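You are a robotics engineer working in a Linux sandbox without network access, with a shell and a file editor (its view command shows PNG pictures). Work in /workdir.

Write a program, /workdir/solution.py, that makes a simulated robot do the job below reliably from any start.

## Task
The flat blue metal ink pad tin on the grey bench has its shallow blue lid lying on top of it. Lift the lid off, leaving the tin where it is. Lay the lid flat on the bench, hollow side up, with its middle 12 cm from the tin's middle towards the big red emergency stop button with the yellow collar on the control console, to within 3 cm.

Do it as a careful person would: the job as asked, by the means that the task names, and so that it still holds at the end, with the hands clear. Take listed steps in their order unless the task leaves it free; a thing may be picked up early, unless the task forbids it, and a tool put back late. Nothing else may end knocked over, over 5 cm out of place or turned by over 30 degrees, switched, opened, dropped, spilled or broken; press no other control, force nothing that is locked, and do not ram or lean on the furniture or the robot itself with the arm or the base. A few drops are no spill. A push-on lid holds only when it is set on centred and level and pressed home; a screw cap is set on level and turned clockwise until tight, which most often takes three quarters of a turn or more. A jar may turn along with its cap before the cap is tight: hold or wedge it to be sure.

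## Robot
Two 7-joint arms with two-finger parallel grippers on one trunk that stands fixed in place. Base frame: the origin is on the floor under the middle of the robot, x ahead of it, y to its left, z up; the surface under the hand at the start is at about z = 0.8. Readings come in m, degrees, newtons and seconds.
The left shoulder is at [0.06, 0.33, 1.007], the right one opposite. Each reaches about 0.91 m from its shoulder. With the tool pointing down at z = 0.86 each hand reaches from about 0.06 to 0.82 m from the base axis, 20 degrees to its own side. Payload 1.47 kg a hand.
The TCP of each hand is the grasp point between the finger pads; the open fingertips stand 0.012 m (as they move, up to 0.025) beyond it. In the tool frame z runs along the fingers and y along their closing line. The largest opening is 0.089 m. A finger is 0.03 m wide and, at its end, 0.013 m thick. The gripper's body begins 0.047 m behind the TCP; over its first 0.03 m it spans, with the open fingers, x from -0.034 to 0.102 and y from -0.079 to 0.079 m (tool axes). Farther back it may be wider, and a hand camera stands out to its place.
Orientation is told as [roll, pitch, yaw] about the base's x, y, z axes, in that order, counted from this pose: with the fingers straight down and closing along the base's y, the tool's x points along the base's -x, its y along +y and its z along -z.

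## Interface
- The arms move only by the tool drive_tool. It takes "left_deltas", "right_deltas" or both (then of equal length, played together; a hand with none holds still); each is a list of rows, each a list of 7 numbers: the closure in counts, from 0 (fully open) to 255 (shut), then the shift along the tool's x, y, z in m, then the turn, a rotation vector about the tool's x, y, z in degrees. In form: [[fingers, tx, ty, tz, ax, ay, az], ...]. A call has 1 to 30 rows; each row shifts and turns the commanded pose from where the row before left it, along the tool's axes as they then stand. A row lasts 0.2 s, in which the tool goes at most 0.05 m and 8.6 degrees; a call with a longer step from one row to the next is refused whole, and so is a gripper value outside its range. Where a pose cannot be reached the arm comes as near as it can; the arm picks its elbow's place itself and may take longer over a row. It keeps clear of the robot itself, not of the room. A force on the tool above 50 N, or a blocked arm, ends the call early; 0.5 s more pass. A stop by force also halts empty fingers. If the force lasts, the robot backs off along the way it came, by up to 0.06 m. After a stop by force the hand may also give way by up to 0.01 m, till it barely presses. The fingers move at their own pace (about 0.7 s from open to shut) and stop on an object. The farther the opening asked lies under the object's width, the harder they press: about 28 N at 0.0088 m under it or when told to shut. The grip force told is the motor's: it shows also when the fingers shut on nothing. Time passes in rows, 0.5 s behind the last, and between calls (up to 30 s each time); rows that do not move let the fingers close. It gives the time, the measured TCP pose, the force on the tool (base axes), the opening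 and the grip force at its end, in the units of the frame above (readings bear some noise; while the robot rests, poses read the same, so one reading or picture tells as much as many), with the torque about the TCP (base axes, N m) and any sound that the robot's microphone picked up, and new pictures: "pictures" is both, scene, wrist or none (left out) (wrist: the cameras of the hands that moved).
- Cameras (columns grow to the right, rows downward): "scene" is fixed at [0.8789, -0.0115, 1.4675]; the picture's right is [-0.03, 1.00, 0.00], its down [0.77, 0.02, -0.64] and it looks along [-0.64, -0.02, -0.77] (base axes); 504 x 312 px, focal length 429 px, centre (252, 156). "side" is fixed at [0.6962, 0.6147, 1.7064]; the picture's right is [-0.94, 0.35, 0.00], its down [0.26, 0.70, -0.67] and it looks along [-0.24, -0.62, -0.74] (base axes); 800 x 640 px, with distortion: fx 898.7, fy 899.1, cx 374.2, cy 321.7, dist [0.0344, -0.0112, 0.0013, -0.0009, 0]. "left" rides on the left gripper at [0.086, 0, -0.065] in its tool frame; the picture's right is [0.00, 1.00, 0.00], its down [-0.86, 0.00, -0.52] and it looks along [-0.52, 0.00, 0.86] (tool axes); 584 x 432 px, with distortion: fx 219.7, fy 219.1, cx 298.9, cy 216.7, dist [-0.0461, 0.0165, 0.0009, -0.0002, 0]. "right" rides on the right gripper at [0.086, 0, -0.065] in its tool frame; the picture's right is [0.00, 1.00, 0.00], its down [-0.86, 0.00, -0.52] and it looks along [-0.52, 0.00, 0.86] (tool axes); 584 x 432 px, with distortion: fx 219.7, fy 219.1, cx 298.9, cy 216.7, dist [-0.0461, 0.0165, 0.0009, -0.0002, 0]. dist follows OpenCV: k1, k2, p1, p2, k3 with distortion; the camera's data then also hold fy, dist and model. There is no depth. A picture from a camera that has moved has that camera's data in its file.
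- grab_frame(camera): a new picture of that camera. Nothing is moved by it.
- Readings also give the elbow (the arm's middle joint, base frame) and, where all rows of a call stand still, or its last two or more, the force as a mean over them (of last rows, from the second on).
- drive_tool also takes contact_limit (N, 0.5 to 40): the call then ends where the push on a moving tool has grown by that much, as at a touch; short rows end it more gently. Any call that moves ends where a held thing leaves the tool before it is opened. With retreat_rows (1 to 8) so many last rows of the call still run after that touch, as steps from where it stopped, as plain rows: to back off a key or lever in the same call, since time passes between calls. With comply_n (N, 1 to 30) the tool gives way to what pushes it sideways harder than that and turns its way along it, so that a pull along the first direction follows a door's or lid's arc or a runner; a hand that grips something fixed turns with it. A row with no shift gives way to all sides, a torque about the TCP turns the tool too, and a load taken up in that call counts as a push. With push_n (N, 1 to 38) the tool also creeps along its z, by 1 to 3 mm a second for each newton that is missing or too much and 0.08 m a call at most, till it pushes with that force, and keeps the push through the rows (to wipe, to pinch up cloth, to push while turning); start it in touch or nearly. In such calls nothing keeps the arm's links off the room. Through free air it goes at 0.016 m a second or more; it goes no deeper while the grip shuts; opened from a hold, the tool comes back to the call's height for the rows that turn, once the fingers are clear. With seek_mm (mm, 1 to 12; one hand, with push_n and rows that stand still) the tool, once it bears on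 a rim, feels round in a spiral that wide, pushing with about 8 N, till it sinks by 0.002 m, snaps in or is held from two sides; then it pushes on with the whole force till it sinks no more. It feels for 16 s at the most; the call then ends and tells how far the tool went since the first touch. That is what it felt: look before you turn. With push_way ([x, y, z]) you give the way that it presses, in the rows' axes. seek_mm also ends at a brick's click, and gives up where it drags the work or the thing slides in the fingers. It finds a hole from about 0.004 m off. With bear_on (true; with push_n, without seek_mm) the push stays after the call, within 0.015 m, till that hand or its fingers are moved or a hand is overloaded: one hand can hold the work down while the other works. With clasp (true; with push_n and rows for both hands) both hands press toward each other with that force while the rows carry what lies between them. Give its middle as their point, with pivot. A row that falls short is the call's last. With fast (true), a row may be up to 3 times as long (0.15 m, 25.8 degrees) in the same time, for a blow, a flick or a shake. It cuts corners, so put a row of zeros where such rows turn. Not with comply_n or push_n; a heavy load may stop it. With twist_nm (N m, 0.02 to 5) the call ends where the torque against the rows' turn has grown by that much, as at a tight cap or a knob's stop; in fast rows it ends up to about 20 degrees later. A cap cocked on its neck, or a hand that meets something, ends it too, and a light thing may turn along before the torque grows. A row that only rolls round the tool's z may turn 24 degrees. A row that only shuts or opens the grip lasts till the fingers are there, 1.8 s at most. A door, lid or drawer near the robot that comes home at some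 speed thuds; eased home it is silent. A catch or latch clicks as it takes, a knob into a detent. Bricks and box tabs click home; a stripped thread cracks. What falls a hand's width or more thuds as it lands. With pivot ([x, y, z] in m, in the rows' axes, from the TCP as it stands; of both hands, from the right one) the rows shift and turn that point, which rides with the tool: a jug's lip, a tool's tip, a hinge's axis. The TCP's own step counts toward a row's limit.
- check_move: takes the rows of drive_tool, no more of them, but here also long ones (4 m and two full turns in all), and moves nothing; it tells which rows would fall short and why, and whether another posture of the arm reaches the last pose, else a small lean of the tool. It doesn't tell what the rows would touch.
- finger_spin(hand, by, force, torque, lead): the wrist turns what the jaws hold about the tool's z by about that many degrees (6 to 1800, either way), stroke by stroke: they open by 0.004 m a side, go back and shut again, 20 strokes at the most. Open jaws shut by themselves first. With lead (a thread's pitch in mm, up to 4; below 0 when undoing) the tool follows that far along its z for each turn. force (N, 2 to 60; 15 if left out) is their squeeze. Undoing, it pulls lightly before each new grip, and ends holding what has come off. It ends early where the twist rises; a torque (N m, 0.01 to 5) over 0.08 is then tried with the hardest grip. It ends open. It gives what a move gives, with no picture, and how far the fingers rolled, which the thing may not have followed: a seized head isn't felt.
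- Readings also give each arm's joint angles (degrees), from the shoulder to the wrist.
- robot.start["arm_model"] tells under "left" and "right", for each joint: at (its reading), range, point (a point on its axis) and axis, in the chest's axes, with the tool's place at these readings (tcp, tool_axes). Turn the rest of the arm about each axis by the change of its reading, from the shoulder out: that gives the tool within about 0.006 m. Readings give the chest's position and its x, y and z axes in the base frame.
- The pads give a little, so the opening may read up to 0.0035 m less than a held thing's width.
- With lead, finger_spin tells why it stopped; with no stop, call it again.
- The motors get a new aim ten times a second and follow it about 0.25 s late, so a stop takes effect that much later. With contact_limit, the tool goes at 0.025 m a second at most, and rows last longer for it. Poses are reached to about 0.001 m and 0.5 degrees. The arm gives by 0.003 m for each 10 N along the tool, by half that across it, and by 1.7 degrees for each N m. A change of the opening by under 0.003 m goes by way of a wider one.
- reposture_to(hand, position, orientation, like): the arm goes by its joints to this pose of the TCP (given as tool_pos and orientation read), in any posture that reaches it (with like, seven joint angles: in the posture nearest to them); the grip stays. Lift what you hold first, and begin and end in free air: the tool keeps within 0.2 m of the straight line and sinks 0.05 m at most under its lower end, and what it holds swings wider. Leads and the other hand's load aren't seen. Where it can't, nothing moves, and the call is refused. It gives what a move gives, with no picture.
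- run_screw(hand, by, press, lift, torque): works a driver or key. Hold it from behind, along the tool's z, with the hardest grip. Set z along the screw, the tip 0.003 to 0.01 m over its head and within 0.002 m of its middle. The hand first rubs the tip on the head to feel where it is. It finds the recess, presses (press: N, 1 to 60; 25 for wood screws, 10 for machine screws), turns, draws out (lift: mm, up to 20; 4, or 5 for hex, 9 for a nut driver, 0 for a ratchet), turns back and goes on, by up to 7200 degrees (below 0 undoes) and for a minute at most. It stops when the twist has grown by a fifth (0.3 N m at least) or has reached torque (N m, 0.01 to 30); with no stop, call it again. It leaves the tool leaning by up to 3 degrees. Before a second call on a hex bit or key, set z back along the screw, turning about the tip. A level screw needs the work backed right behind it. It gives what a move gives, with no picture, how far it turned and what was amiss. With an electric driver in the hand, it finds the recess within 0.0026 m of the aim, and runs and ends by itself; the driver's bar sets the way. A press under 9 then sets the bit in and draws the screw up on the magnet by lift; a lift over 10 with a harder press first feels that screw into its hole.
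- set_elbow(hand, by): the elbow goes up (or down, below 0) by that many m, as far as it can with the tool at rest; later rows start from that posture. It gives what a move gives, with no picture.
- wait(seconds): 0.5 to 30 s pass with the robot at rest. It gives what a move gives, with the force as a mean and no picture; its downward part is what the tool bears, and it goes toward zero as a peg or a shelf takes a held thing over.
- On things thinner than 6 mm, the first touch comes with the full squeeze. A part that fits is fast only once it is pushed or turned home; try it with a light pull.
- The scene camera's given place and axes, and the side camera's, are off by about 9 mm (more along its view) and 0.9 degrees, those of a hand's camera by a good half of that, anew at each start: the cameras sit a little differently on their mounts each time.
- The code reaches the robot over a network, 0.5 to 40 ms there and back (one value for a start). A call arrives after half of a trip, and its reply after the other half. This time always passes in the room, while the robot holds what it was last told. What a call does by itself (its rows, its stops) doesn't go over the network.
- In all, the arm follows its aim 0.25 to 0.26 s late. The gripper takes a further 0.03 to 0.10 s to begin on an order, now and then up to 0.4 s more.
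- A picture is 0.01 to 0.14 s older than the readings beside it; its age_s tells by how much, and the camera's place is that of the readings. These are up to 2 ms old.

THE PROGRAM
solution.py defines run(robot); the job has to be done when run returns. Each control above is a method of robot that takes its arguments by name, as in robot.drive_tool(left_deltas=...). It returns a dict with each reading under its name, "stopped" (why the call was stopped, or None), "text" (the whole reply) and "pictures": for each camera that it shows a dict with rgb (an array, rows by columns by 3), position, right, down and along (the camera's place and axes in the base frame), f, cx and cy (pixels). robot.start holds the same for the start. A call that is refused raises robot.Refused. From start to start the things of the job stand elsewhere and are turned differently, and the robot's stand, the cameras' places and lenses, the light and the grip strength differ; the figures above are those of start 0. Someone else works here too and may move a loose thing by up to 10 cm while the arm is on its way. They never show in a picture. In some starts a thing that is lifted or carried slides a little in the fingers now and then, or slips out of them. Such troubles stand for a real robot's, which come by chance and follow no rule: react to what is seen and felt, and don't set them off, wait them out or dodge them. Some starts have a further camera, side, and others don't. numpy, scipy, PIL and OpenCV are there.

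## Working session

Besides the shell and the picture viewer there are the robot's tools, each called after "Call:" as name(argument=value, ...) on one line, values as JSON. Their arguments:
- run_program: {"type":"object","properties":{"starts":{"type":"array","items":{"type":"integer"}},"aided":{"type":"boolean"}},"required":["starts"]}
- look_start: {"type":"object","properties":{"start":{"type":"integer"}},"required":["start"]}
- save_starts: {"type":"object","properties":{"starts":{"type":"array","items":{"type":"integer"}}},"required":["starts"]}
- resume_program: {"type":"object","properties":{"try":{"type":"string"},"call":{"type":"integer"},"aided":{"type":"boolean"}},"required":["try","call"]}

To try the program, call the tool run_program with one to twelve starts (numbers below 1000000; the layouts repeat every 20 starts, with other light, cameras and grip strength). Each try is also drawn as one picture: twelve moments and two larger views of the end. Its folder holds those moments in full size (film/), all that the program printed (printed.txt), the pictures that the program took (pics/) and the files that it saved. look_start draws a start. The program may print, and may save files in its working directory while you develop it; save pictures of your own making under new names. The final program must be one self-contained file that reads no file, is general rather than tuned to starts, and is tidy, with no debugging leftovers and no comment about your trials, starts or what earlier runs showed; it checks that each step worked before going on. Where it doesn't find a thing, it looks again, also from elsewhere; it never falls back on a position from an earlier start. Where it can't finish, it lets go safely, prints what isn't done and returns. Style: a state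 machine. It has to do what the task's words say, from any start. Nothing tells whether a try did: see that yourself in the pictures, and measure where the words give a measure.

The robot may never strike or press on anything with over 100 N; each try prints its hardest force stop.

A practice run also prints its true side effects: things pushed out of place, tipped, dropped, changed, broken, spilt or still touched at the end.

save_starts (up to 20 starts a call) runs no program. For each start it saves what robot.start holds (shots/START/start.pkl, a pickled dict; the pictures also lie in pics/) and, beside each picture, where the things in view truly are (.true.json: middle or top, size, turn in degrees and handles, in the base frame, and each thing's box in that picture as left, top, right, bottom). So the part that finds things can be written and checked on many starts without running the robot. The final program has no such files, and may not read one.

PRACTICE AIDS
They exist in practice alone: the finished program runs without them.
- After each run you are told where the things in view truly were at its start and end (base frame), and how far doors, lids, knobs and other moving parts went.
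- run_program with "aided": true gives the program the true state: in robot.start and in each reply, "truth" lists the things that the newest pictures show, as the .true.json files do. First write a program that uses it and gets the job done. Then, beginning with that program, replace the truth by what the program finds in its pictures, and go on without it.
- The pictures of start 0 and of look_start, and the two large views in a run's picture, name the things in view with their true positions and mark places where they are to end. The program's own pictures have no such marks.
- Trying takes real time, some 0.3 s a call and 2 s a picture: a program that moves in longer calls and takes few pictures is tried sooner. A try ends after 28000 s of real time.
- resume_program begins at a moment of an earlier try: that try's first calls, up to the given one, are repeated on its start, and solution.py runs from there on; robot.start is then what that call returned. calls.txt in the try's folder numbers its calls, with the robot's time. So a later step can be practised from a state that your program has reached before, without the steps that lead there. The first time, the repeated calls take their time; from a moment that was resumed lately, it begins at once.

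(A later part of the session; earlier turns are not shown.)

```bash
cd /workdir; cat runs/002_start0/printed.txt | cut -c1-900; ls runs/002_start0 runs/002_start0/pics
```

```text
right [ 0.5  -0.25  1.1 ] -> [0.4993, -0.249, 1.1011] [-0.1, -29.9, -19.8] F [0.1, -0.1, 0.1] gap 0.0887 0.1 [66.2, -32.2, -36.5, 125.9, -45.8, 66.6, -115.4] None 1.6
time_s: 1.6
left_tool_pos: [0.3648, 0.1427, 1.0793]
left_orientation: [0.0, 0.0, 0.0]
left_ft_force: [0.6, -0.6, -0.4]
left_torque: [-0.03, -0.01, 0.01]
left_finger_gap: 0.0886
left_finger_force: 0.1
left_joint angles: [61.4, -26.0, -23.2, 121.1, -10.0, 83.1, -138.5]
left_elbow: [0.0376, 0.4124, 1.2912]
right_tool_pos: [0.4993, -0.249, 1.1011]
right_orientation: [-0.1, -29.9, -19.8]
right_ft_force: [0.1, -0.1, 0.1]
right_torque: [-0.01, -0.07, -0.01]
right_finger_gap: 0.0887
right_finger_force: 0.1
right_joint angles: [66.2, -32.2, -36.5, 125.9, -45.8, 66.6, -115.4]
right_elbow: [0.0382, -0.4515, 1.2785]
right joints allow a turn about the tool's z of: [310.0, -70.0]
chest position: [-0.0001, -0.0, 1.0071]
chest axes: [[1.0, 0.0, 0.0], [0.0, 1.0, 0.0], [0.0, 0.0, 1.0]]
left [0.5  0.15 1.1 ] -> [0.4997, 0.1502, 1.1005] [0.2, -30.0, -30.2] F [0.0, -0.1, -0.9] gap 0.0886 0.1 [66.4, -29.7, -38.0, 127.9, -22.8, 47.3, -171.5] None 3.5
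right [ 0.62 -0.4   1.08] -> [0.621, -0.401, 1.0792] [0.2, -15.1, -20.1] F [1.3, -0.9, 0.3] gap 0.0887 0.1 [105.0, -19.9, -99.0, 96.0, -27.4, 68.0, -149.4] None 5.2
right [ 0.4 -0.3  1.1] -> [0.4002, -0.3009, 1.0988] [-0.2, -0.3, -0.3] F [-0.9, -0.9, -0.2] gap 0.0887 0.1 [65.7, -39.5, -40.6, 119.0, -24.8, 92.7, -148.7] None 7.2
left [0.545 0.07  1.   ] -> [0.5454, 0.0699, 0.9991] [-0.1, 0.3, 90.0] F [0.1, -0.3, 1.0] gap 0.0886 0.0 [56.3, 16.7, -32.9, 93.4, 9.7, 72.4, -68.4] None 10.9
0.68 {'stopped': None, 'text': 'every row is in reach', 'every row is in reach': '', 'truth': [{'name': 'ink pad lid', 'centre': [0.545, 0.07, 0.815], 'size': [0.086, 0.062, 0.008], 'yaw': -90.0, 'tilt': 0, 'foot_top_z': [0.811, 0.819]}, {'name': 'grey bench top', 'top': [0.7, -0.32, 0.8], 'size': [1.38, 0.7], 'yaw': -90.0}, {'name': 'ink pad', 'centre': [0.545, 0.07, 0.805], 'size': [0.082, 0.058, 0.011], 'yaw': -90.0, 'tilt': 0, 'foot_top_z': [0.8, 0.811]}, {'name': 'work carrier', 'centre': [0.679, -0.47, 0.837], 'size': [0.215, 0.122, 0.074], 'yaw': -90.0, 'tilt': 0, 'foot_top_z': [0.8, 0.874]}], 'pictures': {}}
0.69 {'stopped': None, 'text': 'every row is in reach', 'every row is in reach': '', 'truth': [{'name': 'ink pad lid', 'centre': [0.545, 0.07, 0.815], 'size': [0.086, 0.062, 0.008], 'yaw': -90.0, 'tilt': 0, 'foot_top_z': [0.811, 0.819]}, {'name': 'grey bench top', 'top': [0.7, -0.32, 0.8], 'size': [1.38, 0.7], 'yaw': -90.0}, {'name': 'ink pad', 'centre': [0.545, 0.07, 0.805], 'size': [0.082, 0.058, 0.011], 'yaw': -90.0, 'tilt': 0, 'foot_top_z': [0.8, 0.811]}, {'name': 'work carrier', 'centre': [0.679, -0.47, 0.837], 'size': [0.215, 0.122, 0.074], 'yaw': -90.0, 'tilt': 0, 'foot_top_z': [0.8, 0.874]}], 'pictures': {}}
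0.7 {'stopped': None, 'text': 'left hand would fall short: row 4 (row 4: the arm is stretched; short by 0.015 m and 0.0 degrees; no clear posture reaches the last pose from here; it does with the tool turned by [-11.0, -11.0, 0.0] degrees about the base axes)', 'left hand would fall short': 'row 4 (row 4: the arm is stretched; short by 0.015 m and 0.0 degrees; no clear posture reaches the last pose from here; it does with the tool turned by [-11.0, -11.0, 0.0] degrees about the base axes)', 'truth': [{'name': 'ink pad lid', 'centre': [0.545, 0.07, 0.815], 'size': [0.086, 0.062, 0.008], 'yaw': -90.0, 'tilt': 0, 'foot_top_z': [0.811, 0.819]}, {'name': 'grey bench top', 'top': [0.7, -0.32, 0.8], 'size': [1.38, 0.7], 'yaw': -90.0}, {'name': 'ink pad', 'centre': [0.545, 0.07, 0.805], 'size': [0.082, 0.058, 0.011], 'yaw': -90.0, 'tilt': 0, 'foot_top_z': [0.8, 0.811]}, {'name': 'work carrier', 
0.71 {'stopped': None, 'text': 'left hand would fall short: row 4 (row 4: the arm is stretched; short by 0.029 m and 0.0 degrees; no clear posture reaches the last pose from here; it does with the tool turned by [0.0, -30.0, 0.0] degrees about the base axes)', 'left hand would fall short': 'row 4 (row 4: the arm is stretched; short by 0.029 m and 0.0 degrees; no clear posture reaches the last pose from here; it does with the tool turned by [0.0, -30.0, 0.0] degrees about the base axes)', 'truth': [{'name': 'ink pad lid', 'centre': [0.545, 0.07, 0.815], 'size': [0.086, 0.062, 0.008], 'yaw': -90.0, 'tilt': 0, 'foot_top_z': [0.811, 0.819]}, {'name': 'grey bench top', 'top': [0.7, -0.32, 0.8], 'size': [1.38, 0.7], 'yaw': -90.0}, {'name': 'ink pad', 'centre': [0.545, 0.07, 0.805], 'size': [0.082, 0.058, 0.011], 'yaw': -90.0, 'tilt': 0, 'foot_top_z': [0.8, 0.811]}, {'name': 'work carrier', 'ce
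left [0.545 0.07  0.92 ] -> [0.5459, 0.0706, 0.9216] [0.3, -0.1, 89.9] F [-0.3, 0.4, 1.0] gap 0.0886 0.2 [54.8, 20.4, -30.6, 101.4, 11.6, 61.7, -69.9] None 11.9
left [0.545 0.07  0.87 ] -> [0.5436, 0.0701, 0.8705] [0.1, 0.0, 89.9] F [0.3, 0.7, -0.6] gap 0.0886 0.0 [53.8, 23.5, -28.7, 105.9, 13.7, 54.2, -71.1] None 12.8
left [0.545 0.07  0.845] -> [0.545, 0.0703, 0.8443] [-0.3, -0.1, 90.4] F [-0.8, 0.3, -0.2] gap 0.0886 0.1 [53.0, 25.8, -27.6, 107.3, 14.9, 50.4, -71.4] None 13.5
left [0.545 0.07  0.87 ] -> [0.5443, 0.0702, 0.8698] [0.2, -0.1, 89.9] F [0.2, -0.7, -0.8] gap 0.0886 0.1 [54.8, 24.0, -30.0, 105.6, 14.4, 54.5, -71.6] None 14.2
left [ 0.612 -0.03   0.87 ] -> [0.6115, -0.0306, 0.8705] [-0.2, 0.1, 90.0] F [0.3, -0.2, 1.1] gap 0.0886 0.0 [48.4, 45.2, -23.9, 70.8, 18.1, 67.4, -66.0] None 15.6
left [ 0.612 -0.03   0.835] -> [0.612, -0.0309, 0.8374] [0.0, -0.1, 89.9] F [0.2, 0.2, -0.7] gap 0.0886 0.1 [49.2, 47.8, -24.7, 72.2, 20.0, 64.2, -67.1] None 17.1
left [ 0.612 -0.03   0.835] -> [0.6119, -0.0295, 0.833] [0.0, -0.1, 89.9] F [-0.1, -0.4, -0.1] gap 0.0886 0.1 [49.1, 48.0, -24.6, 72.8, 20.1, 63.5, -67.2] None 18.5
left [ 0.612 -0.03   0.806] -> [0.6126, -0.03, 0.8122] [0.0, -0.1, 89.9] F [-0.1, -0.1, 0.1] gap 0.0886 0.1 [48.7, 49.6, -23.8, 73.3, 20.4, 61.3, -67.4] stopped in row 22 (left hand): the force on the tool changed by as much as was asked; the commanded pose now lies on the row's line, as far along as the tool got 23.4
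time_s: 23.4
left_tool_pos: [0.6126, -0.03, 0.8122]
left_orientation: [0.0, -0.1, 89.9]
left_ft_force: [-0.1, -0.1, 0.1]
left_torque: [-0.01, 0.03, 0.0]
left_finger_gap: 0.0886
left_finger_force: 0.1
left_joint angles: [48.7, 49.6, -23.8, 73.3, 20.4, 61.3, -67.4]
left_elbow: [0.2431, 0.1526, 1.1587]
right_tool_pos: [0.3999, -0.3011, 1.0995]
right_orientation: [-0.1, -0.1, -0.3]
right_ft_force: [1.0, -0.4, 0.3]
right_torque: [-0.01, 0.04, 0.0]
right_finger_gap: 0.0887
right_finger_force: 0.0
right_joint angles: [65.8, -39.4, -40.7, 118.8, -24.6, 92.9, -148.8]
right_elbow: [0.0283, -0.4868, 1.2604]
left joints allow a turn about the tool's z of: [130.0, -260.0]
chest position: [-0.0001, -0.0, 1.0071]
chest axes: [[1.0, 0.0, 0.0], [0.0, 1.0, 0.0], [0.0, 0.0, 1.0]]
stopped in row 22 (left hand): the force on the tool changed by as much as was asked; the commanded pose now lies on the row's line, as far along as the tool got
   rest [0.6126, -0.03, 0.8122] [0.4, 0.9, -0.1]
left [ 0.612 -0.03   0.835] -> [0.6128, -0.0295, 0.8345] [0.0, 0.4, 89.9] F [0.1, 0.1, 0.2] gap 0.0886 0.0 [48.5, 47.7, -23.8, 72.8, 19.8, 63.3, -67.3] None 25.2
left [ 0.612 -0.03   0.835] -> [0.6114, -0.0301, 0.8349] [0.1, -0.1, 89.9] F [0.6, -0.1, 0.5] gap 0.0787 0.0 [48.8, 47.7, -23.9, 72.6, 19.5, 63.7, -66.8] None 26.4
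left [ 0.612 -0.03   0.835] -> [0.6126, -0.03, 0.8359] [0.1, -0.1, 90.5] F [-0.3, -0.4, -0.2] gap 0.0787 0.1 [48.7, 47.9, -24.0, 72.2, 19.5, 64.0, -66.3] None 27.2
left [ 0.612 -0.03   0.806] -> [0.6124, -0.0306, 0.816] [0.0, -0.1, 89.9] F [0.3, -0.5, 1.7] gap 0.0787 0.4 [48.4, 49.2, -23.2, 73.1, 19.7, 61.6, -67.0] stopped in row 22 (left hand): the force on the tool changed by as much as was asked; the commanded pose now lies on the row's line, as far along as the tool got 32.1
   rest [0.6124, -0.0306, 0.816] [-0.3, -0.6, 0.2]
left [ 0.612 -0.03   0.835] -> [0.6128, -0.0294, 0.8355] [0.0, -0.1, 89.9] F [0.3, 0.7, 1.3] gap 0.0787 0.1 [48.2, 47.7, -23.3, 72.4, 19.0, 63.7, -66.7] None 34.0
left [ 0.612 -0.03   0.835] -> [0.6119, -0.0304, 0.8345] [0.0, -0.1, 89.9] F [0.2, -0.2, 0.4] gap 0.0681 0.1 [48.3, 47.7, -23.3, 72.6, 19.0, 63.6, -66.6] None 35.2
left [ 0.612 -0.03   0.835] -> [0.6108, -0.0302, 0.8353] [0.0, 0.4, 89.9] F [-0.1, -0.2, 0.2] gap 0.0681 0.1 [48.3, 47.1, -23.1, 73.4, 19.2, 63.0, -66.9] None 36.0
left [ 0.612 -0.03   0.806] -> [0.6109, -0.0297, 0.8195] [0.0, 0.4, 89.9] F [-0.4, -0.6, 0.4] gap 0.0681 0.2 [48.1, 48.2, -22.5, 74.2, 19.4, 61.1, -67.1] stopped in row 19 (left hand): the force on the tool changed by as much as was asked; the commanded pose now lies on the row's line, as far along as the tool got 40.2
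   rest [0.611, -0.0297, 0.8195] [-0.9, 0.4, 0.2]
left [ 0.612 -0.03   0.835] -> [0.6123, -0.0292, 0.8341] [0.1, -0.2, 89.9] F [0.9, 0.2, -0.5] gap 0.0681 0.0 [48.0, 47.6, -22.8, 72.6, 18.5, 63.5, -66.4] None 42.0
left [ 0.612 -0.03   0.835] -> [0.6115, -0.0309, 0.8363] [0.1, -0.2, 90.4] F [0.0, -0.7, 0.1] gap 0.0608 0.1 [48.1, 47.6, -22.9, 72.3, 18.5, 63.8, -65.7] None 42.7
left [ 0.612 -0.03   0.835] -> [0.6124, -0.0307, 0.835] [0.1, -0.2, 89.9] F [0.8, -0.2, 0.2] gap 0.0608 0.0 [47.9, 47.8, -22.7, 72.1, 18.5, 63.8, -66.3] None 43.4
left [ 0.612 -0.03   0.806] -> [0.6124, -0.0301, 0.821] [-0.2, 0.1, 90.0] F [0.6, 0.5, 1.0] gap 0.0608 0.4 [47.8, 48.3, -22.2, 73.6, 18.7, 61.4, -66.6] stopped in row 17 (left hand): the force on the tool changed by as much as was asked; the commanded pose now lies on the row's line, as far along as the tool got 47.4
   rest [0.6123, -0.0302, 0.8211] [-0.8, -0.3, -0.3]
left [ 0.612 -0.03   0.835] -> [0.6114, -0.0296, 0.8343] [-0.2, 0.1, 90.0] F [0.1, 0.1, -0.4] gap 0.0608 0.1 [47.9, 47.0, -22.3, 73.5, 18.2, 62.7, -66.3] None 49.1
left [ 0.612 -0.03   0.835] -> [0.6118, -0.0303, 0.8349] [0.2, 0.2, 90.0] F [0.7, 0.7, 0.8] gap 0.054 0.1 [47.5, 47.4, -22.1, 72.5, 18.3, 63.6, -66.3] None 49.8
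left [ 0.612 -0.03   0.835] -> [0.6119, -0.03, 0.8346] [0.2, 0.1, 90.0] F [-0.2, -0.2, 0.2] gap 0.054 0.0 [47.5, 47.4, -22.1, 72.5, 18.3, 63.5, -66.3] None 50.5
left [ 0.612 -0.03   0.806] -> [0.6131, -0.0301, 0.8224] [0.0, -0.2, 90.0] F [1.7, 0.0, -0.3] gap 0.054 0.8 [47.4, 48.5, -21.8, 72.7, 18.2, 62.2, -66.2] stopped in row 15 (left hand): the force on the tool changed by as much as was asked; the commanded pose now lies on the row's line, as far along as the tool got 54.1
   rest [0.6132, -0.0301, 0.8224] [-0.7, -0.4, 0.2]
left [ 0.612 -0.03   0.835] -> [0.6116, -0.0283, 0.8332] [0.0, -0.2, 90.1] F [0.2, -0.7, -0.3] gap 0.054 0.2 [47.6, 47.2, -22.0, 73.2, 17.7, 63.0, -66.0] None 55.8
left [ 0.612 -0.03   0.835] -> [0.6119, -0.0308, 0.8363] [-0.1, 0.3, 90.0] F [0.3, -0.5, -0.2] gap 0.0442 0.1 [47.4, 47.0, -21.8, 73.0, 18.0, 63.1, -66.1] None 57.0
left [ 0.612 -0.03   0.835] -> [0.6128, -0.0296, 0.8351] [0.0, -0.2, 90.1] F [0.1, -1.0, 0.2] gap 0.0442 0.0 [47.4, 47.5, -21.9, 72.4, 17.7, 63.5, -65.9] None 57.7
left [ 0.612 -0.03   0.806] -> [0.6116, -0.0307, 0.8236] [0.0, -0.2, 90.0] F [0.4, -0.5, 1.2] gap 0.0442 0.2 [47.4, 48.1, -21.5, 73.1, 17.8, 62.1, -65.9] stopped in row 15 (left hand): the force on the tool changed by as much as was asked; the commanded pose now lies on the row's line, as far along as the tool got 61.2
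   rest [0.6116, -0.0307, 0.8237] [-0.2, 0.0, -0.6]
left [ 0.612 -0.03   0.835] -> [0.6122, -0.0296, 0.8339] [0.0, 0.3, 90.1] F [-0.2, -0.9, 0.5] gap 0.0442 0.0 [47.1, 47.1, -21.4, 73.1, 17.7, 62.8, -66.1] None 62.9
left [ 0.612 -0.03   0.835] -> [0.6119, -0.0308, 0.8354] [0.0, -0.2, 89.7] F [-0.1, -0.1, -0.5] gap 0.0001 22.8 [47.2, 47.4, -21.4, 72.4, 17.3, 63.5, -65.9] None 64.2
left [ 0.612 -0.03   0.835] -> [0.612, -0.03, 0.835] [0.0, 0.1, 90.0] F [-0.5, -0.4, 0.6] gap 0.0001 22.7 [47.1, 47.1, -21.4, 72.9, 17.5, 63.1, -65.9] None 64.9
left [ 0.612 -0.03   0.806] -> [0.6122, -0.0299, 0.8245] [0.0, 0.1, 90.0] F [-0.2, 0.1, 1.3] gap 0.0001 22.5 [47.0, 47.9, -21.0, 73.4, 17.6, 61.9, -66.0] stopped in row 13 (left hand): the force on the tool changed by as much as was asked; the commanded pose now lies on the row's line, as far along as the tool got 68.1
   rest [0.6123, -0.0299, 0.8245] [0.5, -0.3, 0.3]
left [ 0.612 -0.03   0.835] -> [0.6117, -0.0294, 0.8343] [0.0, 0.1, 90.0] F [0.1, -0.3, -0.5] gap 0.0001 22.7 [47.0, 46.9, -21.1, 73.2, 17.3, 62.8, -65.8] None 69.8
left [ 0.612 -0.03   0.95 ] -> [0.6122, -0.0307, 0.9517] [0.1, 0.2, 90.0] F [0.3, -0.1, -0.1] gap 0.0887 0.1 [44.8, 42.7, -20.6, 60.4, 14.3, 79.2, -63.5] None 71.7
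runs/002_start0:
calls.txt
film
film.png
log.pkl
pics
printed.txt
solution.py

runs/002_start0/pics:
000_left.json
000_left.png
000_right.json
000_right.png
000_scene.json
000_scene.png
000_side.json
000_side.png
001_right.json
001_right.png
002_left.json
002_left.png
003_right.json
003_right.png
006_left.json
006_left.png
006_scene.json
006_scene.png
011_left.json
011_left.png
012_left.json
012_left.png
013_left.json
013_left.png
015_left.json
015_left.png
```

View /workdir/runs/002_start0/film.png

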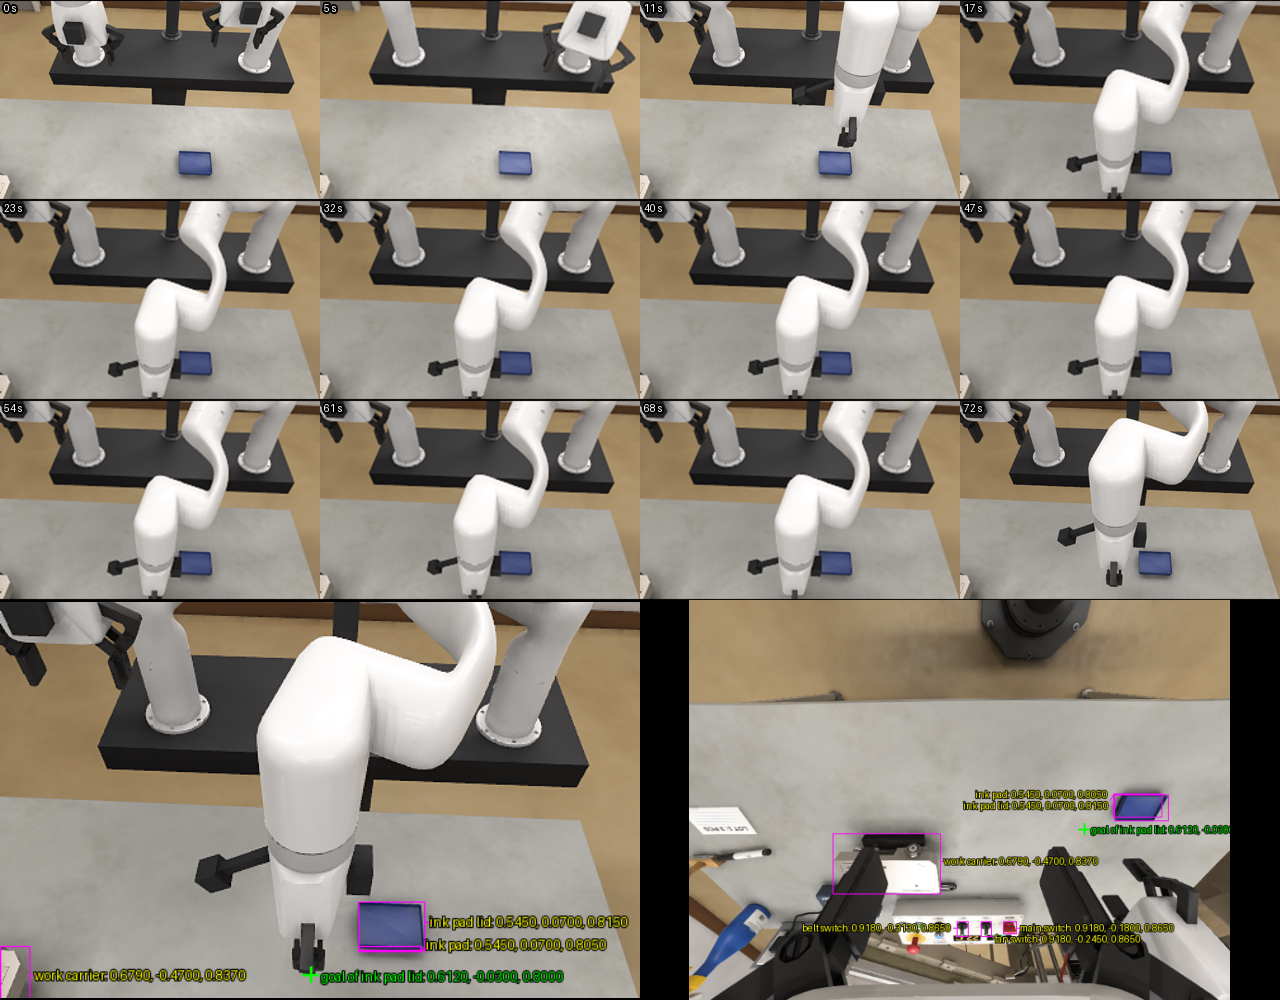

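```bash
cd /workdir; cat > m.py <<'E'
import sys,cv2,numpy as np
out=sys.argv[1]; cols=int(sys.argv[2]); sc=float(sys.argv[3])
ims=[]
for f in sys.argv[4:]:
    im=cv2.imread(f); im=cv2.resize(im,(int(584*sc),int(432*sc)),interpolation=cv2.INTER_CUBIC if sc>1 else cv2.INTER_AREA)
    cv2.putText(im,'/'.join(f.split('/')[-3::2]),(3,14),0,0.5,(0,255,0),1); ims.append(im)
while len(ims)%cols: ims.append(np.zeros_like(ims[0]))
cv2.imwrite(out,np.vstack([np.hstack(ims[k:k+cols]) for k in range(0,len(ims),cols)]))
E
P=runs/002_start0/pics; python3 m.py pics/a.png 3 1.1 $P/001_right.png $P/002_left.png $P/003_right.png $P/006_left.png $P/011_left.png $P/012_left.png $P/013_left.png $P/015_left.png; cat runs/002_start0/calls.txt | head -8 | cut -c1-200
```

```text
1 1.6 s drive_tool
2 3.5 s drive_tool
3 5.2 s drive_tool
4 7.2 s drive_tool
5 10.9 s drive_tool
6 10.9 s check_move
7 10.9 s check_move
8 10.9 s check_move
```

View /workdir/pics/a.png

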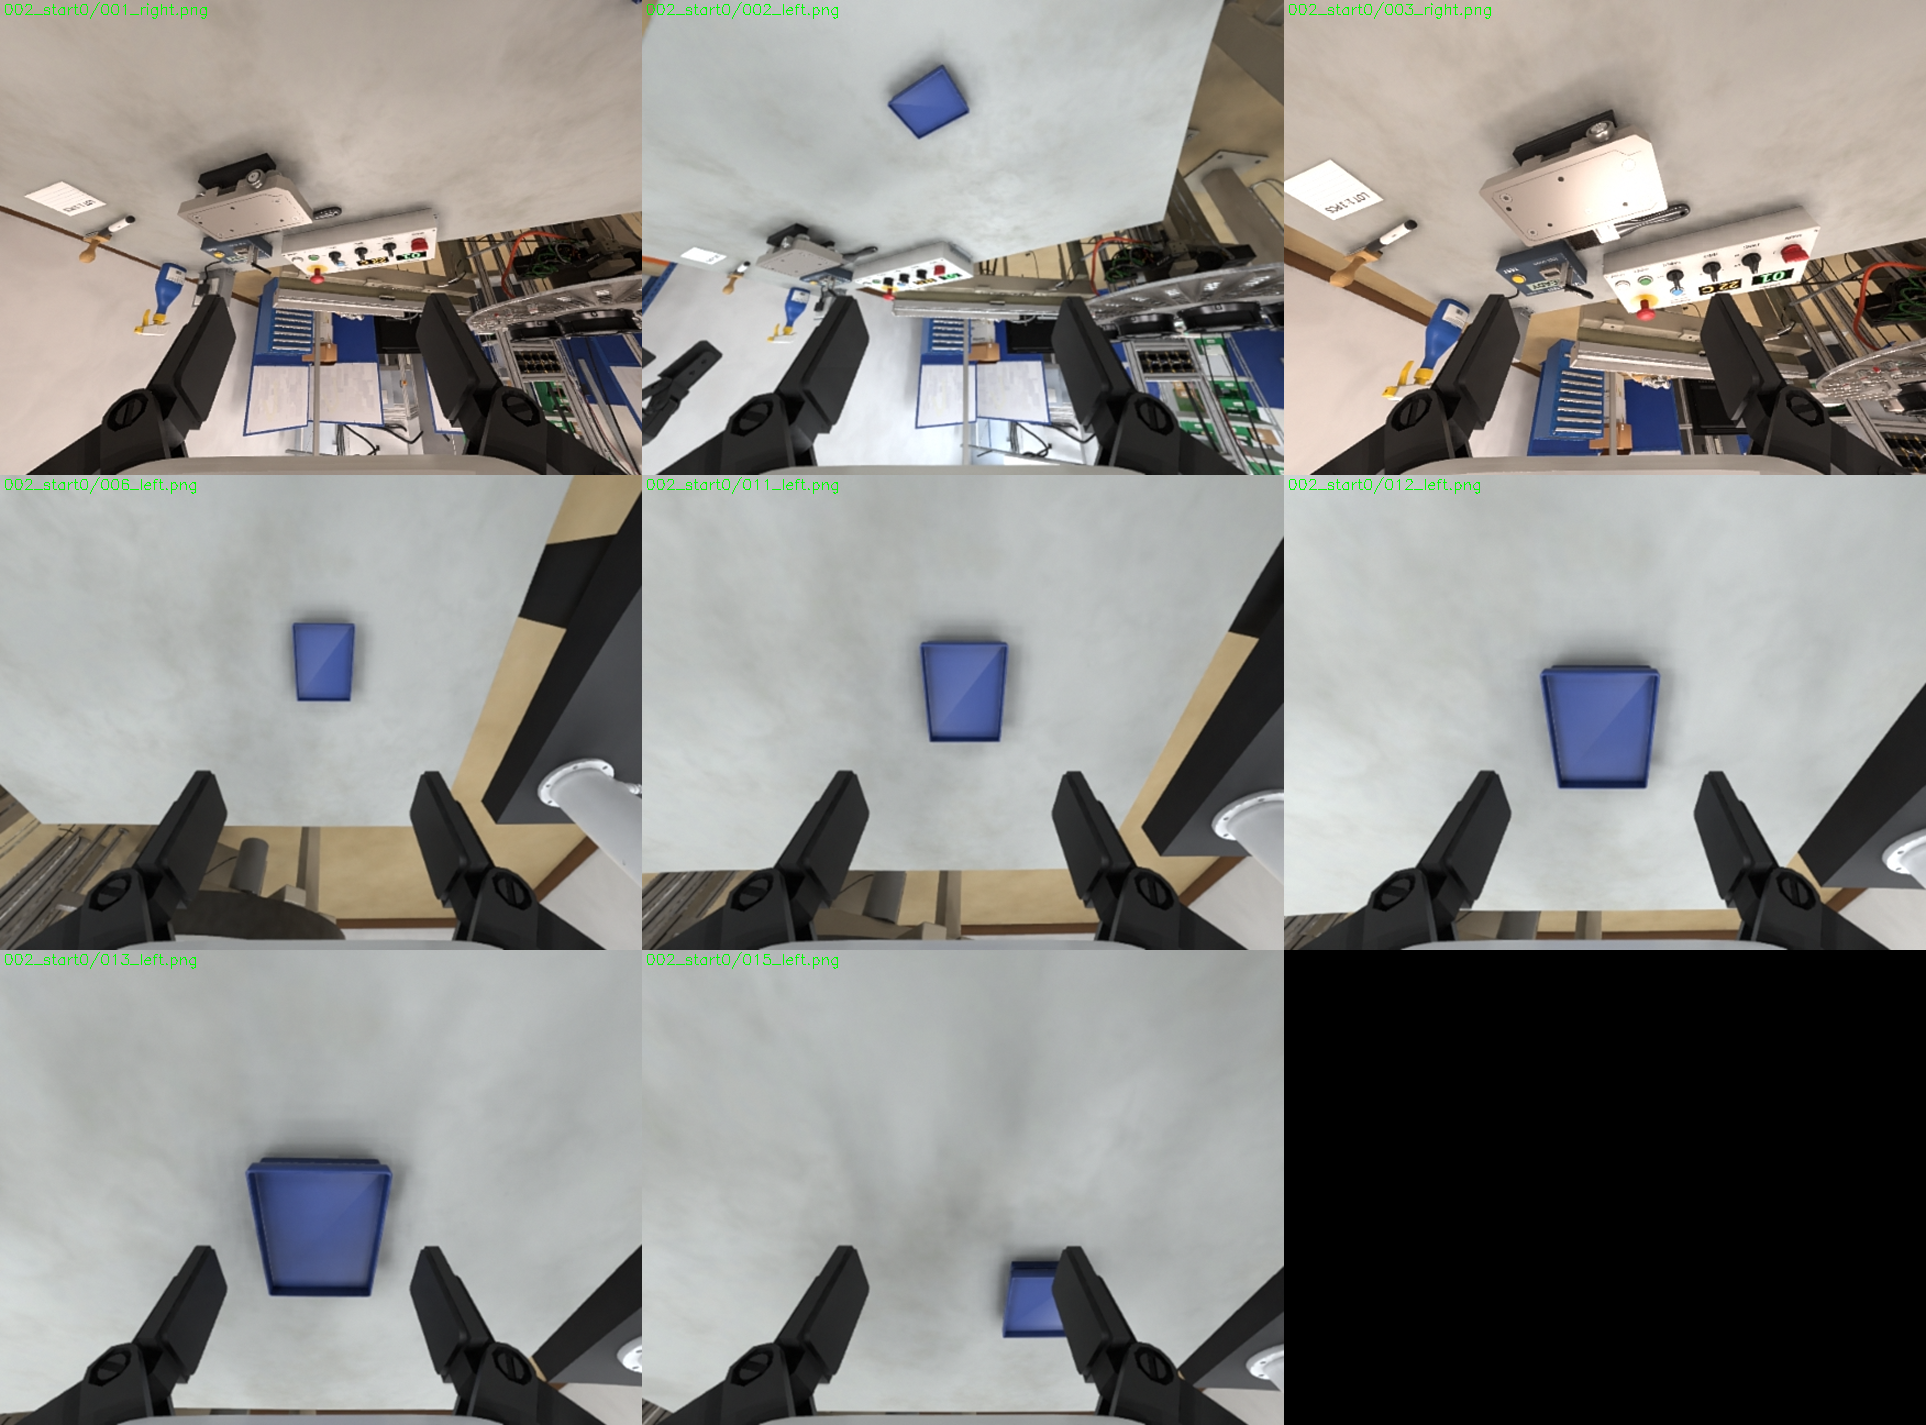

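```bash
cd /workdir; python3 -c "
import cv2,numpy as np
P='runs/002_start0/pics/'
o=[]
for f,c in [('001_right',(320,235)),('002_left',(250,250)),('003_right',(385,245))]:
    im=cv2.imread(P+f+'.png'); p=cv2.getRectSubPix(im,(220,110),c); o.append(cv2.resize(p,None,fx=5,fy=5,interpolation=cv2.INTER_CUBIC)[::-1,::-1])
cv2.imwrite('pics/a.png',np.vstack(o))
"
```

```text
(no output)
```

View /workdir/pics/a.png

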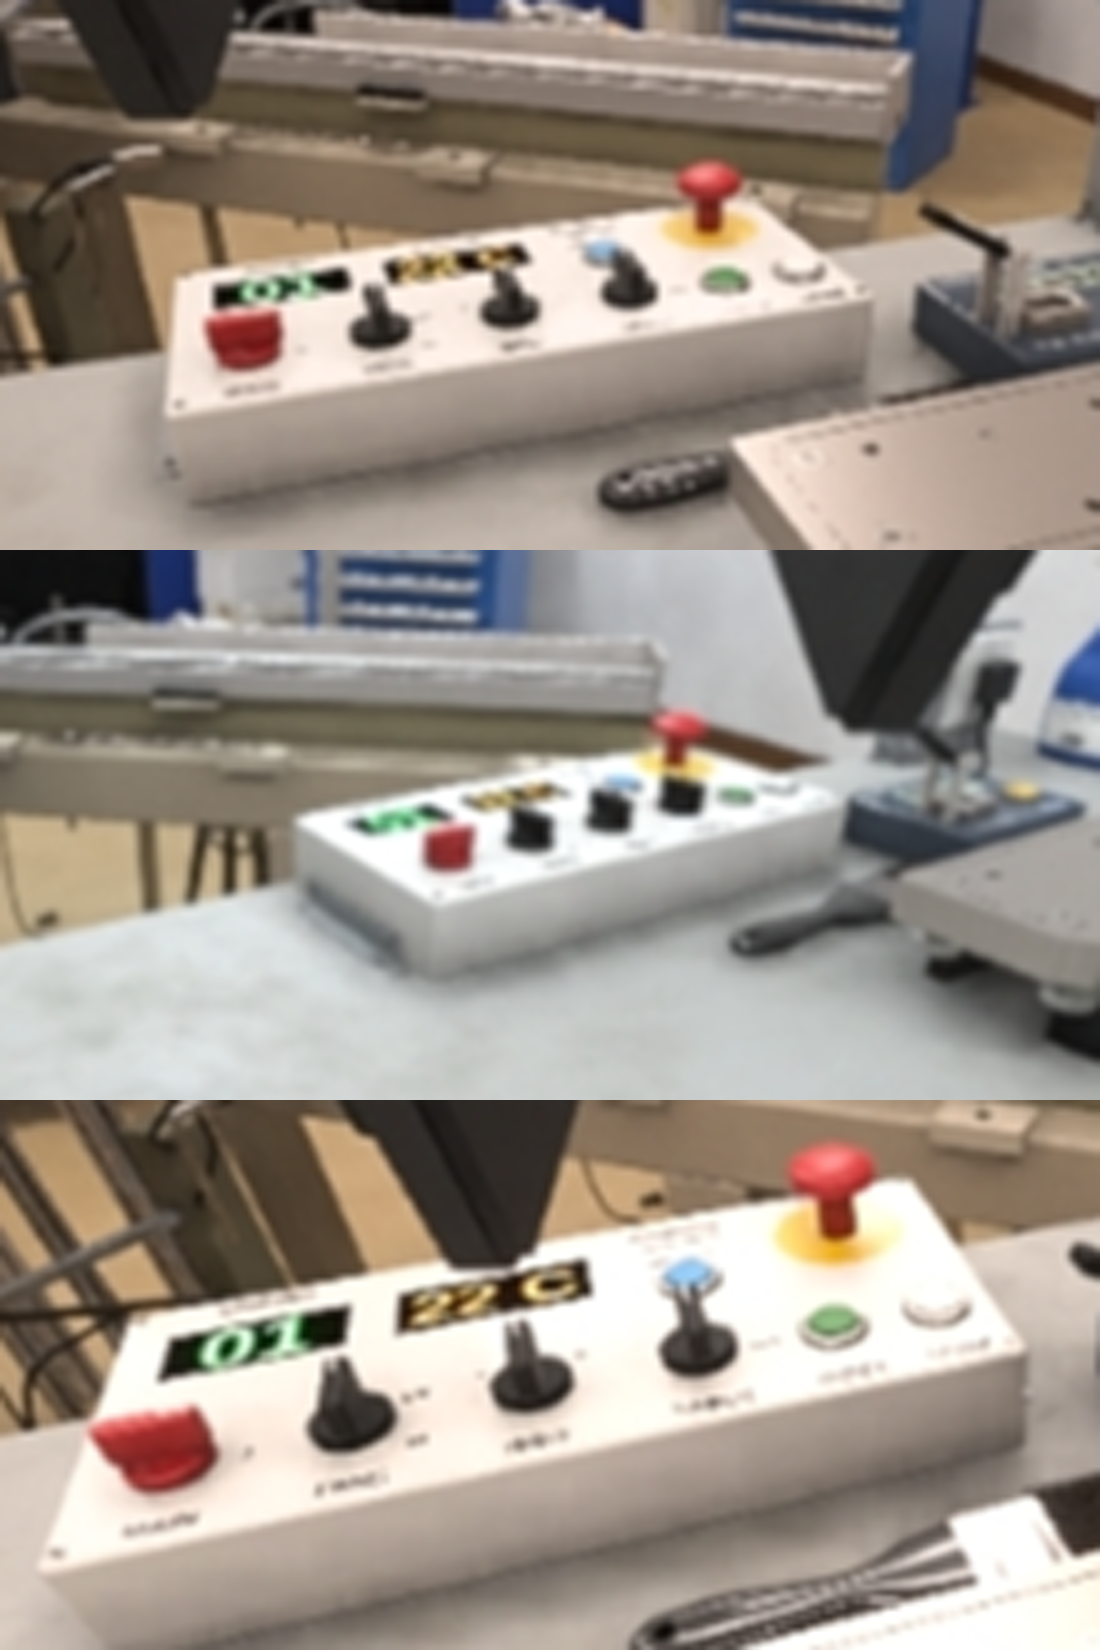

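```bash
cd /workdir; mkdir -p dev; cat > dev/vis.py <<'E'
import numpy as np, cv2
from scipy.optimize import least_squares
from scipy.spatial.transform import Rotation
LID=np.array([0.086,0.062,0.008]); TIN=np.array([0.082,0.058,0.011])
class View:
    def __init__(s,p):
        s.rgb=np.asarray(p['rgb']); s.origin=np.array(p['position'],float)
        s.axes=np.column_stack([p['right'],p['down'],p['along']]).astype(float)
        s.K=np.array([[p['f'],0,p['cx']],[0,p.get('fy',p['f']),p['cy']],[0,0,1.]])
        s.dist=np.array(p.get('dist',np.zeros(5)),float)
    def flat(s,px):
        return cv2.undistortPoints(np.asarray(px,float).reshape(-1,1,2),s.K,s.dist).reshape(-1,2)
    def rays(s,px):
        f=s.flat(px); d=np.column_stack([f,np.ones(len(f))])@s.axes.T
        return d/np.linalg.norm(d,axis=1,keepdims=True)
    def on_plane(s,px,z):
        d=s.rays(px); return s.origin+d*((z-s.origin[2])/d[:,2])[:,None]
    def pixels(s,P):
        c=(np.reshape(P,(-1,3))-s.origin)@s.axes
        return cv2.projectPoints(c,np.zeros(3),np.zeros(3),s.K,s.dist)[0].reshape(-1,2)
def blueness(v):
    im=cv2.GaussianBlur(v.rgb.astype(np.float32),(0,0),0.7)
    s=im[::4,::4].reshape(-1,3); g=s[(s.min(1)>90)&(s.max(1)<250)&(s.max(1)-s.min(1)<0.22*s.max(1))]
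    w=np.median(g,0); im=im*w.mean()/w
    r,g,b=im[...,0],im[...,1],im[...,2]
    return (b-(r+g)/2)/(b+25)
E
cat > dev/t1.py <<'E'
import sys; sys.path.insert(0,'dev')
from vis import *
import pickle,json
ims=[]
for i in range(20):
    s=pickle.load(open(f'shots/{i}/start.pkl','rb'))
    row=[]
    for c in ['scene','left']:
        v=View(s['pictures'][c]); b=blueness(v)
        t=[t for t in json.load(open(f'shots/{i}/pics/000_{c}.true.json'))['things'] if t['name']=='ink pad lid'][0]
        ce=tuple(v.pixels(t['centre'])[0])
        p=cv2.getRectSubPix(b,(90,70),ce)
        row.append(cv2.resize(cv2.applyColorMap(np.clip(p*500,0,255).astype(np.uint8),cv2.COLORMAP_JET),None,fx=2,fy=2,interpolation=0))
    ims.append(np.hstack(row))
cv2.imwrite('pics/a.png',np.vstack([np.hstack(ims[k*4:k*4+4]) for k in range(5)]))
E
python3 dev/t1.py
```

```text
(no output)
```

View /workdir/pics/a.png

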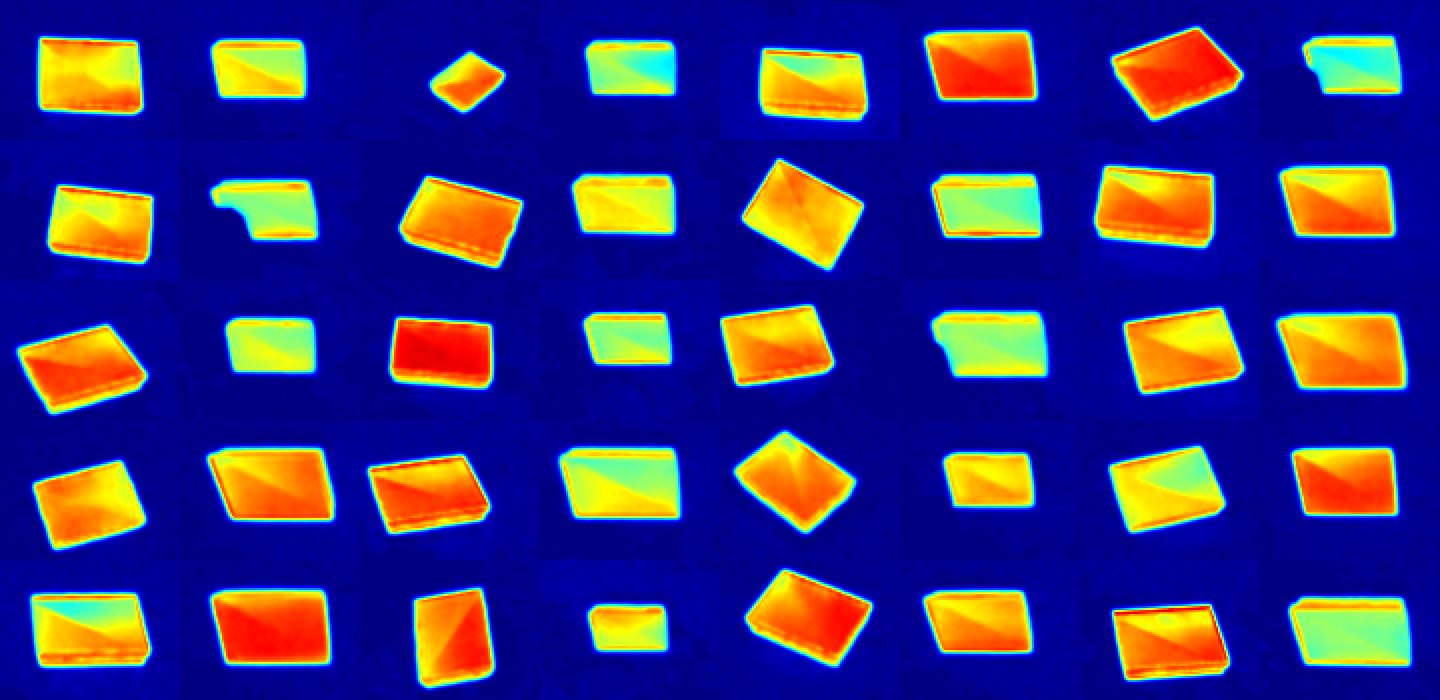

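```bash
cd /workdir; cat > solution.py <<'E'
import numpy as np, pickle
from scipy.spatial.transform import Rotation as Rot
R0=np.diag([-1.,1,-1])
def ori(r,p,y): return Rot.from_euler('xyz',[r,p,y],degrees=True).as_matrix()@R0
class A:
    def __init__(s,robot):
        s.r=robot; s.last=robot.start; s.g={'left':0,'right':0}; s.log=[]
        s.cmd={h:s.pose(h) for h in s.g}
    def pose(s,h): return np.array(s.last[h+'_tool_pos']),ori(*s.last[h+'_orientation'])
    def rows(s,h,p,R,step=0.04,turn=8,g=None,n=None):
        p0,Ra=s.cmd[h]; rv=Rot.from_matrix(Ra.T@R).as_rotvec(); d=np.array(p)-p0
        n=n or max(1,int(np.ceil(max(np.linalg.norm(d)/step,np.degrees(np.linalg.norm(rv))/turn))))
        if g is not None: s.g[h]=g
        out=[]
        for i in range(n):
            Ri=Ra@Rot.from_rotvec(rv*i/n).as_matrix()
            out.append([s.g[h],*map(float,Ri.T@d/n),*map(float,np.degrees(rv)/n)])
        return out
    def go(s,tag,h,p,R,step=0.04,g=None,pics=None,n=None,**k):
        rows=s.rows(h,p,R,step,g=g,n=n)
        if pics: k['pictures']=pics
        s.last=l=s.r.drive_tool(**{h+'_deltas':rows},**k)
        s.cmd[h]=s.pose(h) if l['stopped'] else (np.array(p),R)
        t={t['name']:t for t in l['truth']}
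        f=lambda n:(t[n]['centre'],t[n]['yaw'],t[n]['tilt']) if n in t else None
        print(tag,np.round((s.pose(h)[0]-p)*1000,1),'gap',l[h+'_finger_gap'],l[h+'_finger_force'],(l['stopped'] or '')[:90],l['time_s'],*((f('ink pad lid'),f('ink pad')) if pics else ()), [x for x in l['text'].split('\n') if 'sound' in x or 'thud' in x])
        if pics: s.log.append((tag,l))
        return l
    def thing(s,n): return [t for t in s.last['truth'] if t['name']==n][0]
def run(robot):
    a=A(robot)
    c=np.array(a.thing('ink pad lid')['centre'])
    b=np.array(a.thing('grey bench top')['top'])
    a.go('c1','right',[0.5,-0.3,1.15],ori(0,-30,-15),pics='wrist')
    a.go('c2','left',[0.5,0.1,1.15],ori(0,-25,-25),pics='wrist')
    a.go('park','right',[0.4,-0.33,1.1],ori(0,0,0))
    R=ori(0,0,90)
    a.go('hover','left',[c[0],c[1],0.95],R,pics='wrist')
    for k in range(3):
        t=a.thing('ink pad lid'); c=np.array(t['centre']); R=ori(0,0,t['yaw']%180)
        a.go('near','left',[c[0],c[1],0.86],R,pics='wrist')
        if np.linalg.norm(np.array(a.thing('ink pad lid')['centre'])-c)<0.003: break
    a.go('down','left',[c[0],c[1],0.8328],R,step=0.01,pics='wrist')
    a.go('close','left',[c[0],c[1],0.8328],R,g=110,n=1)
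    a.go('lift','left',[c[0],c[1],0.86],R,step=0.006,pics='wrist')
    d=b[:2]+[0.28,-0.15]-c[:2]; g=c[:2]+0.11*d/np.linalg.norm(d)
    a.go('carry','left',[*g,0.85],R,step=0.012,pics='wrist')
    a.go('lower','left',[*g,0.828],R,step=0.006)
    a.go('touch','left',[*g,0.816],R,step=0.001,contact_limit=2.5,pics='wrist')
    a.go('open','left',a.cmd['left'][0],R,g=30,n=1)
    a.go('up','left',[*g,0.87],R,step=0.02,pics='wrist')
    m=(g+c[:2])/2
    a.go('look','left',[*m,0.97],R,g=0,pics='both')
    pickle.dump(a.log,open('log.pkl','wb'))
E
```

```text
(no output)
```

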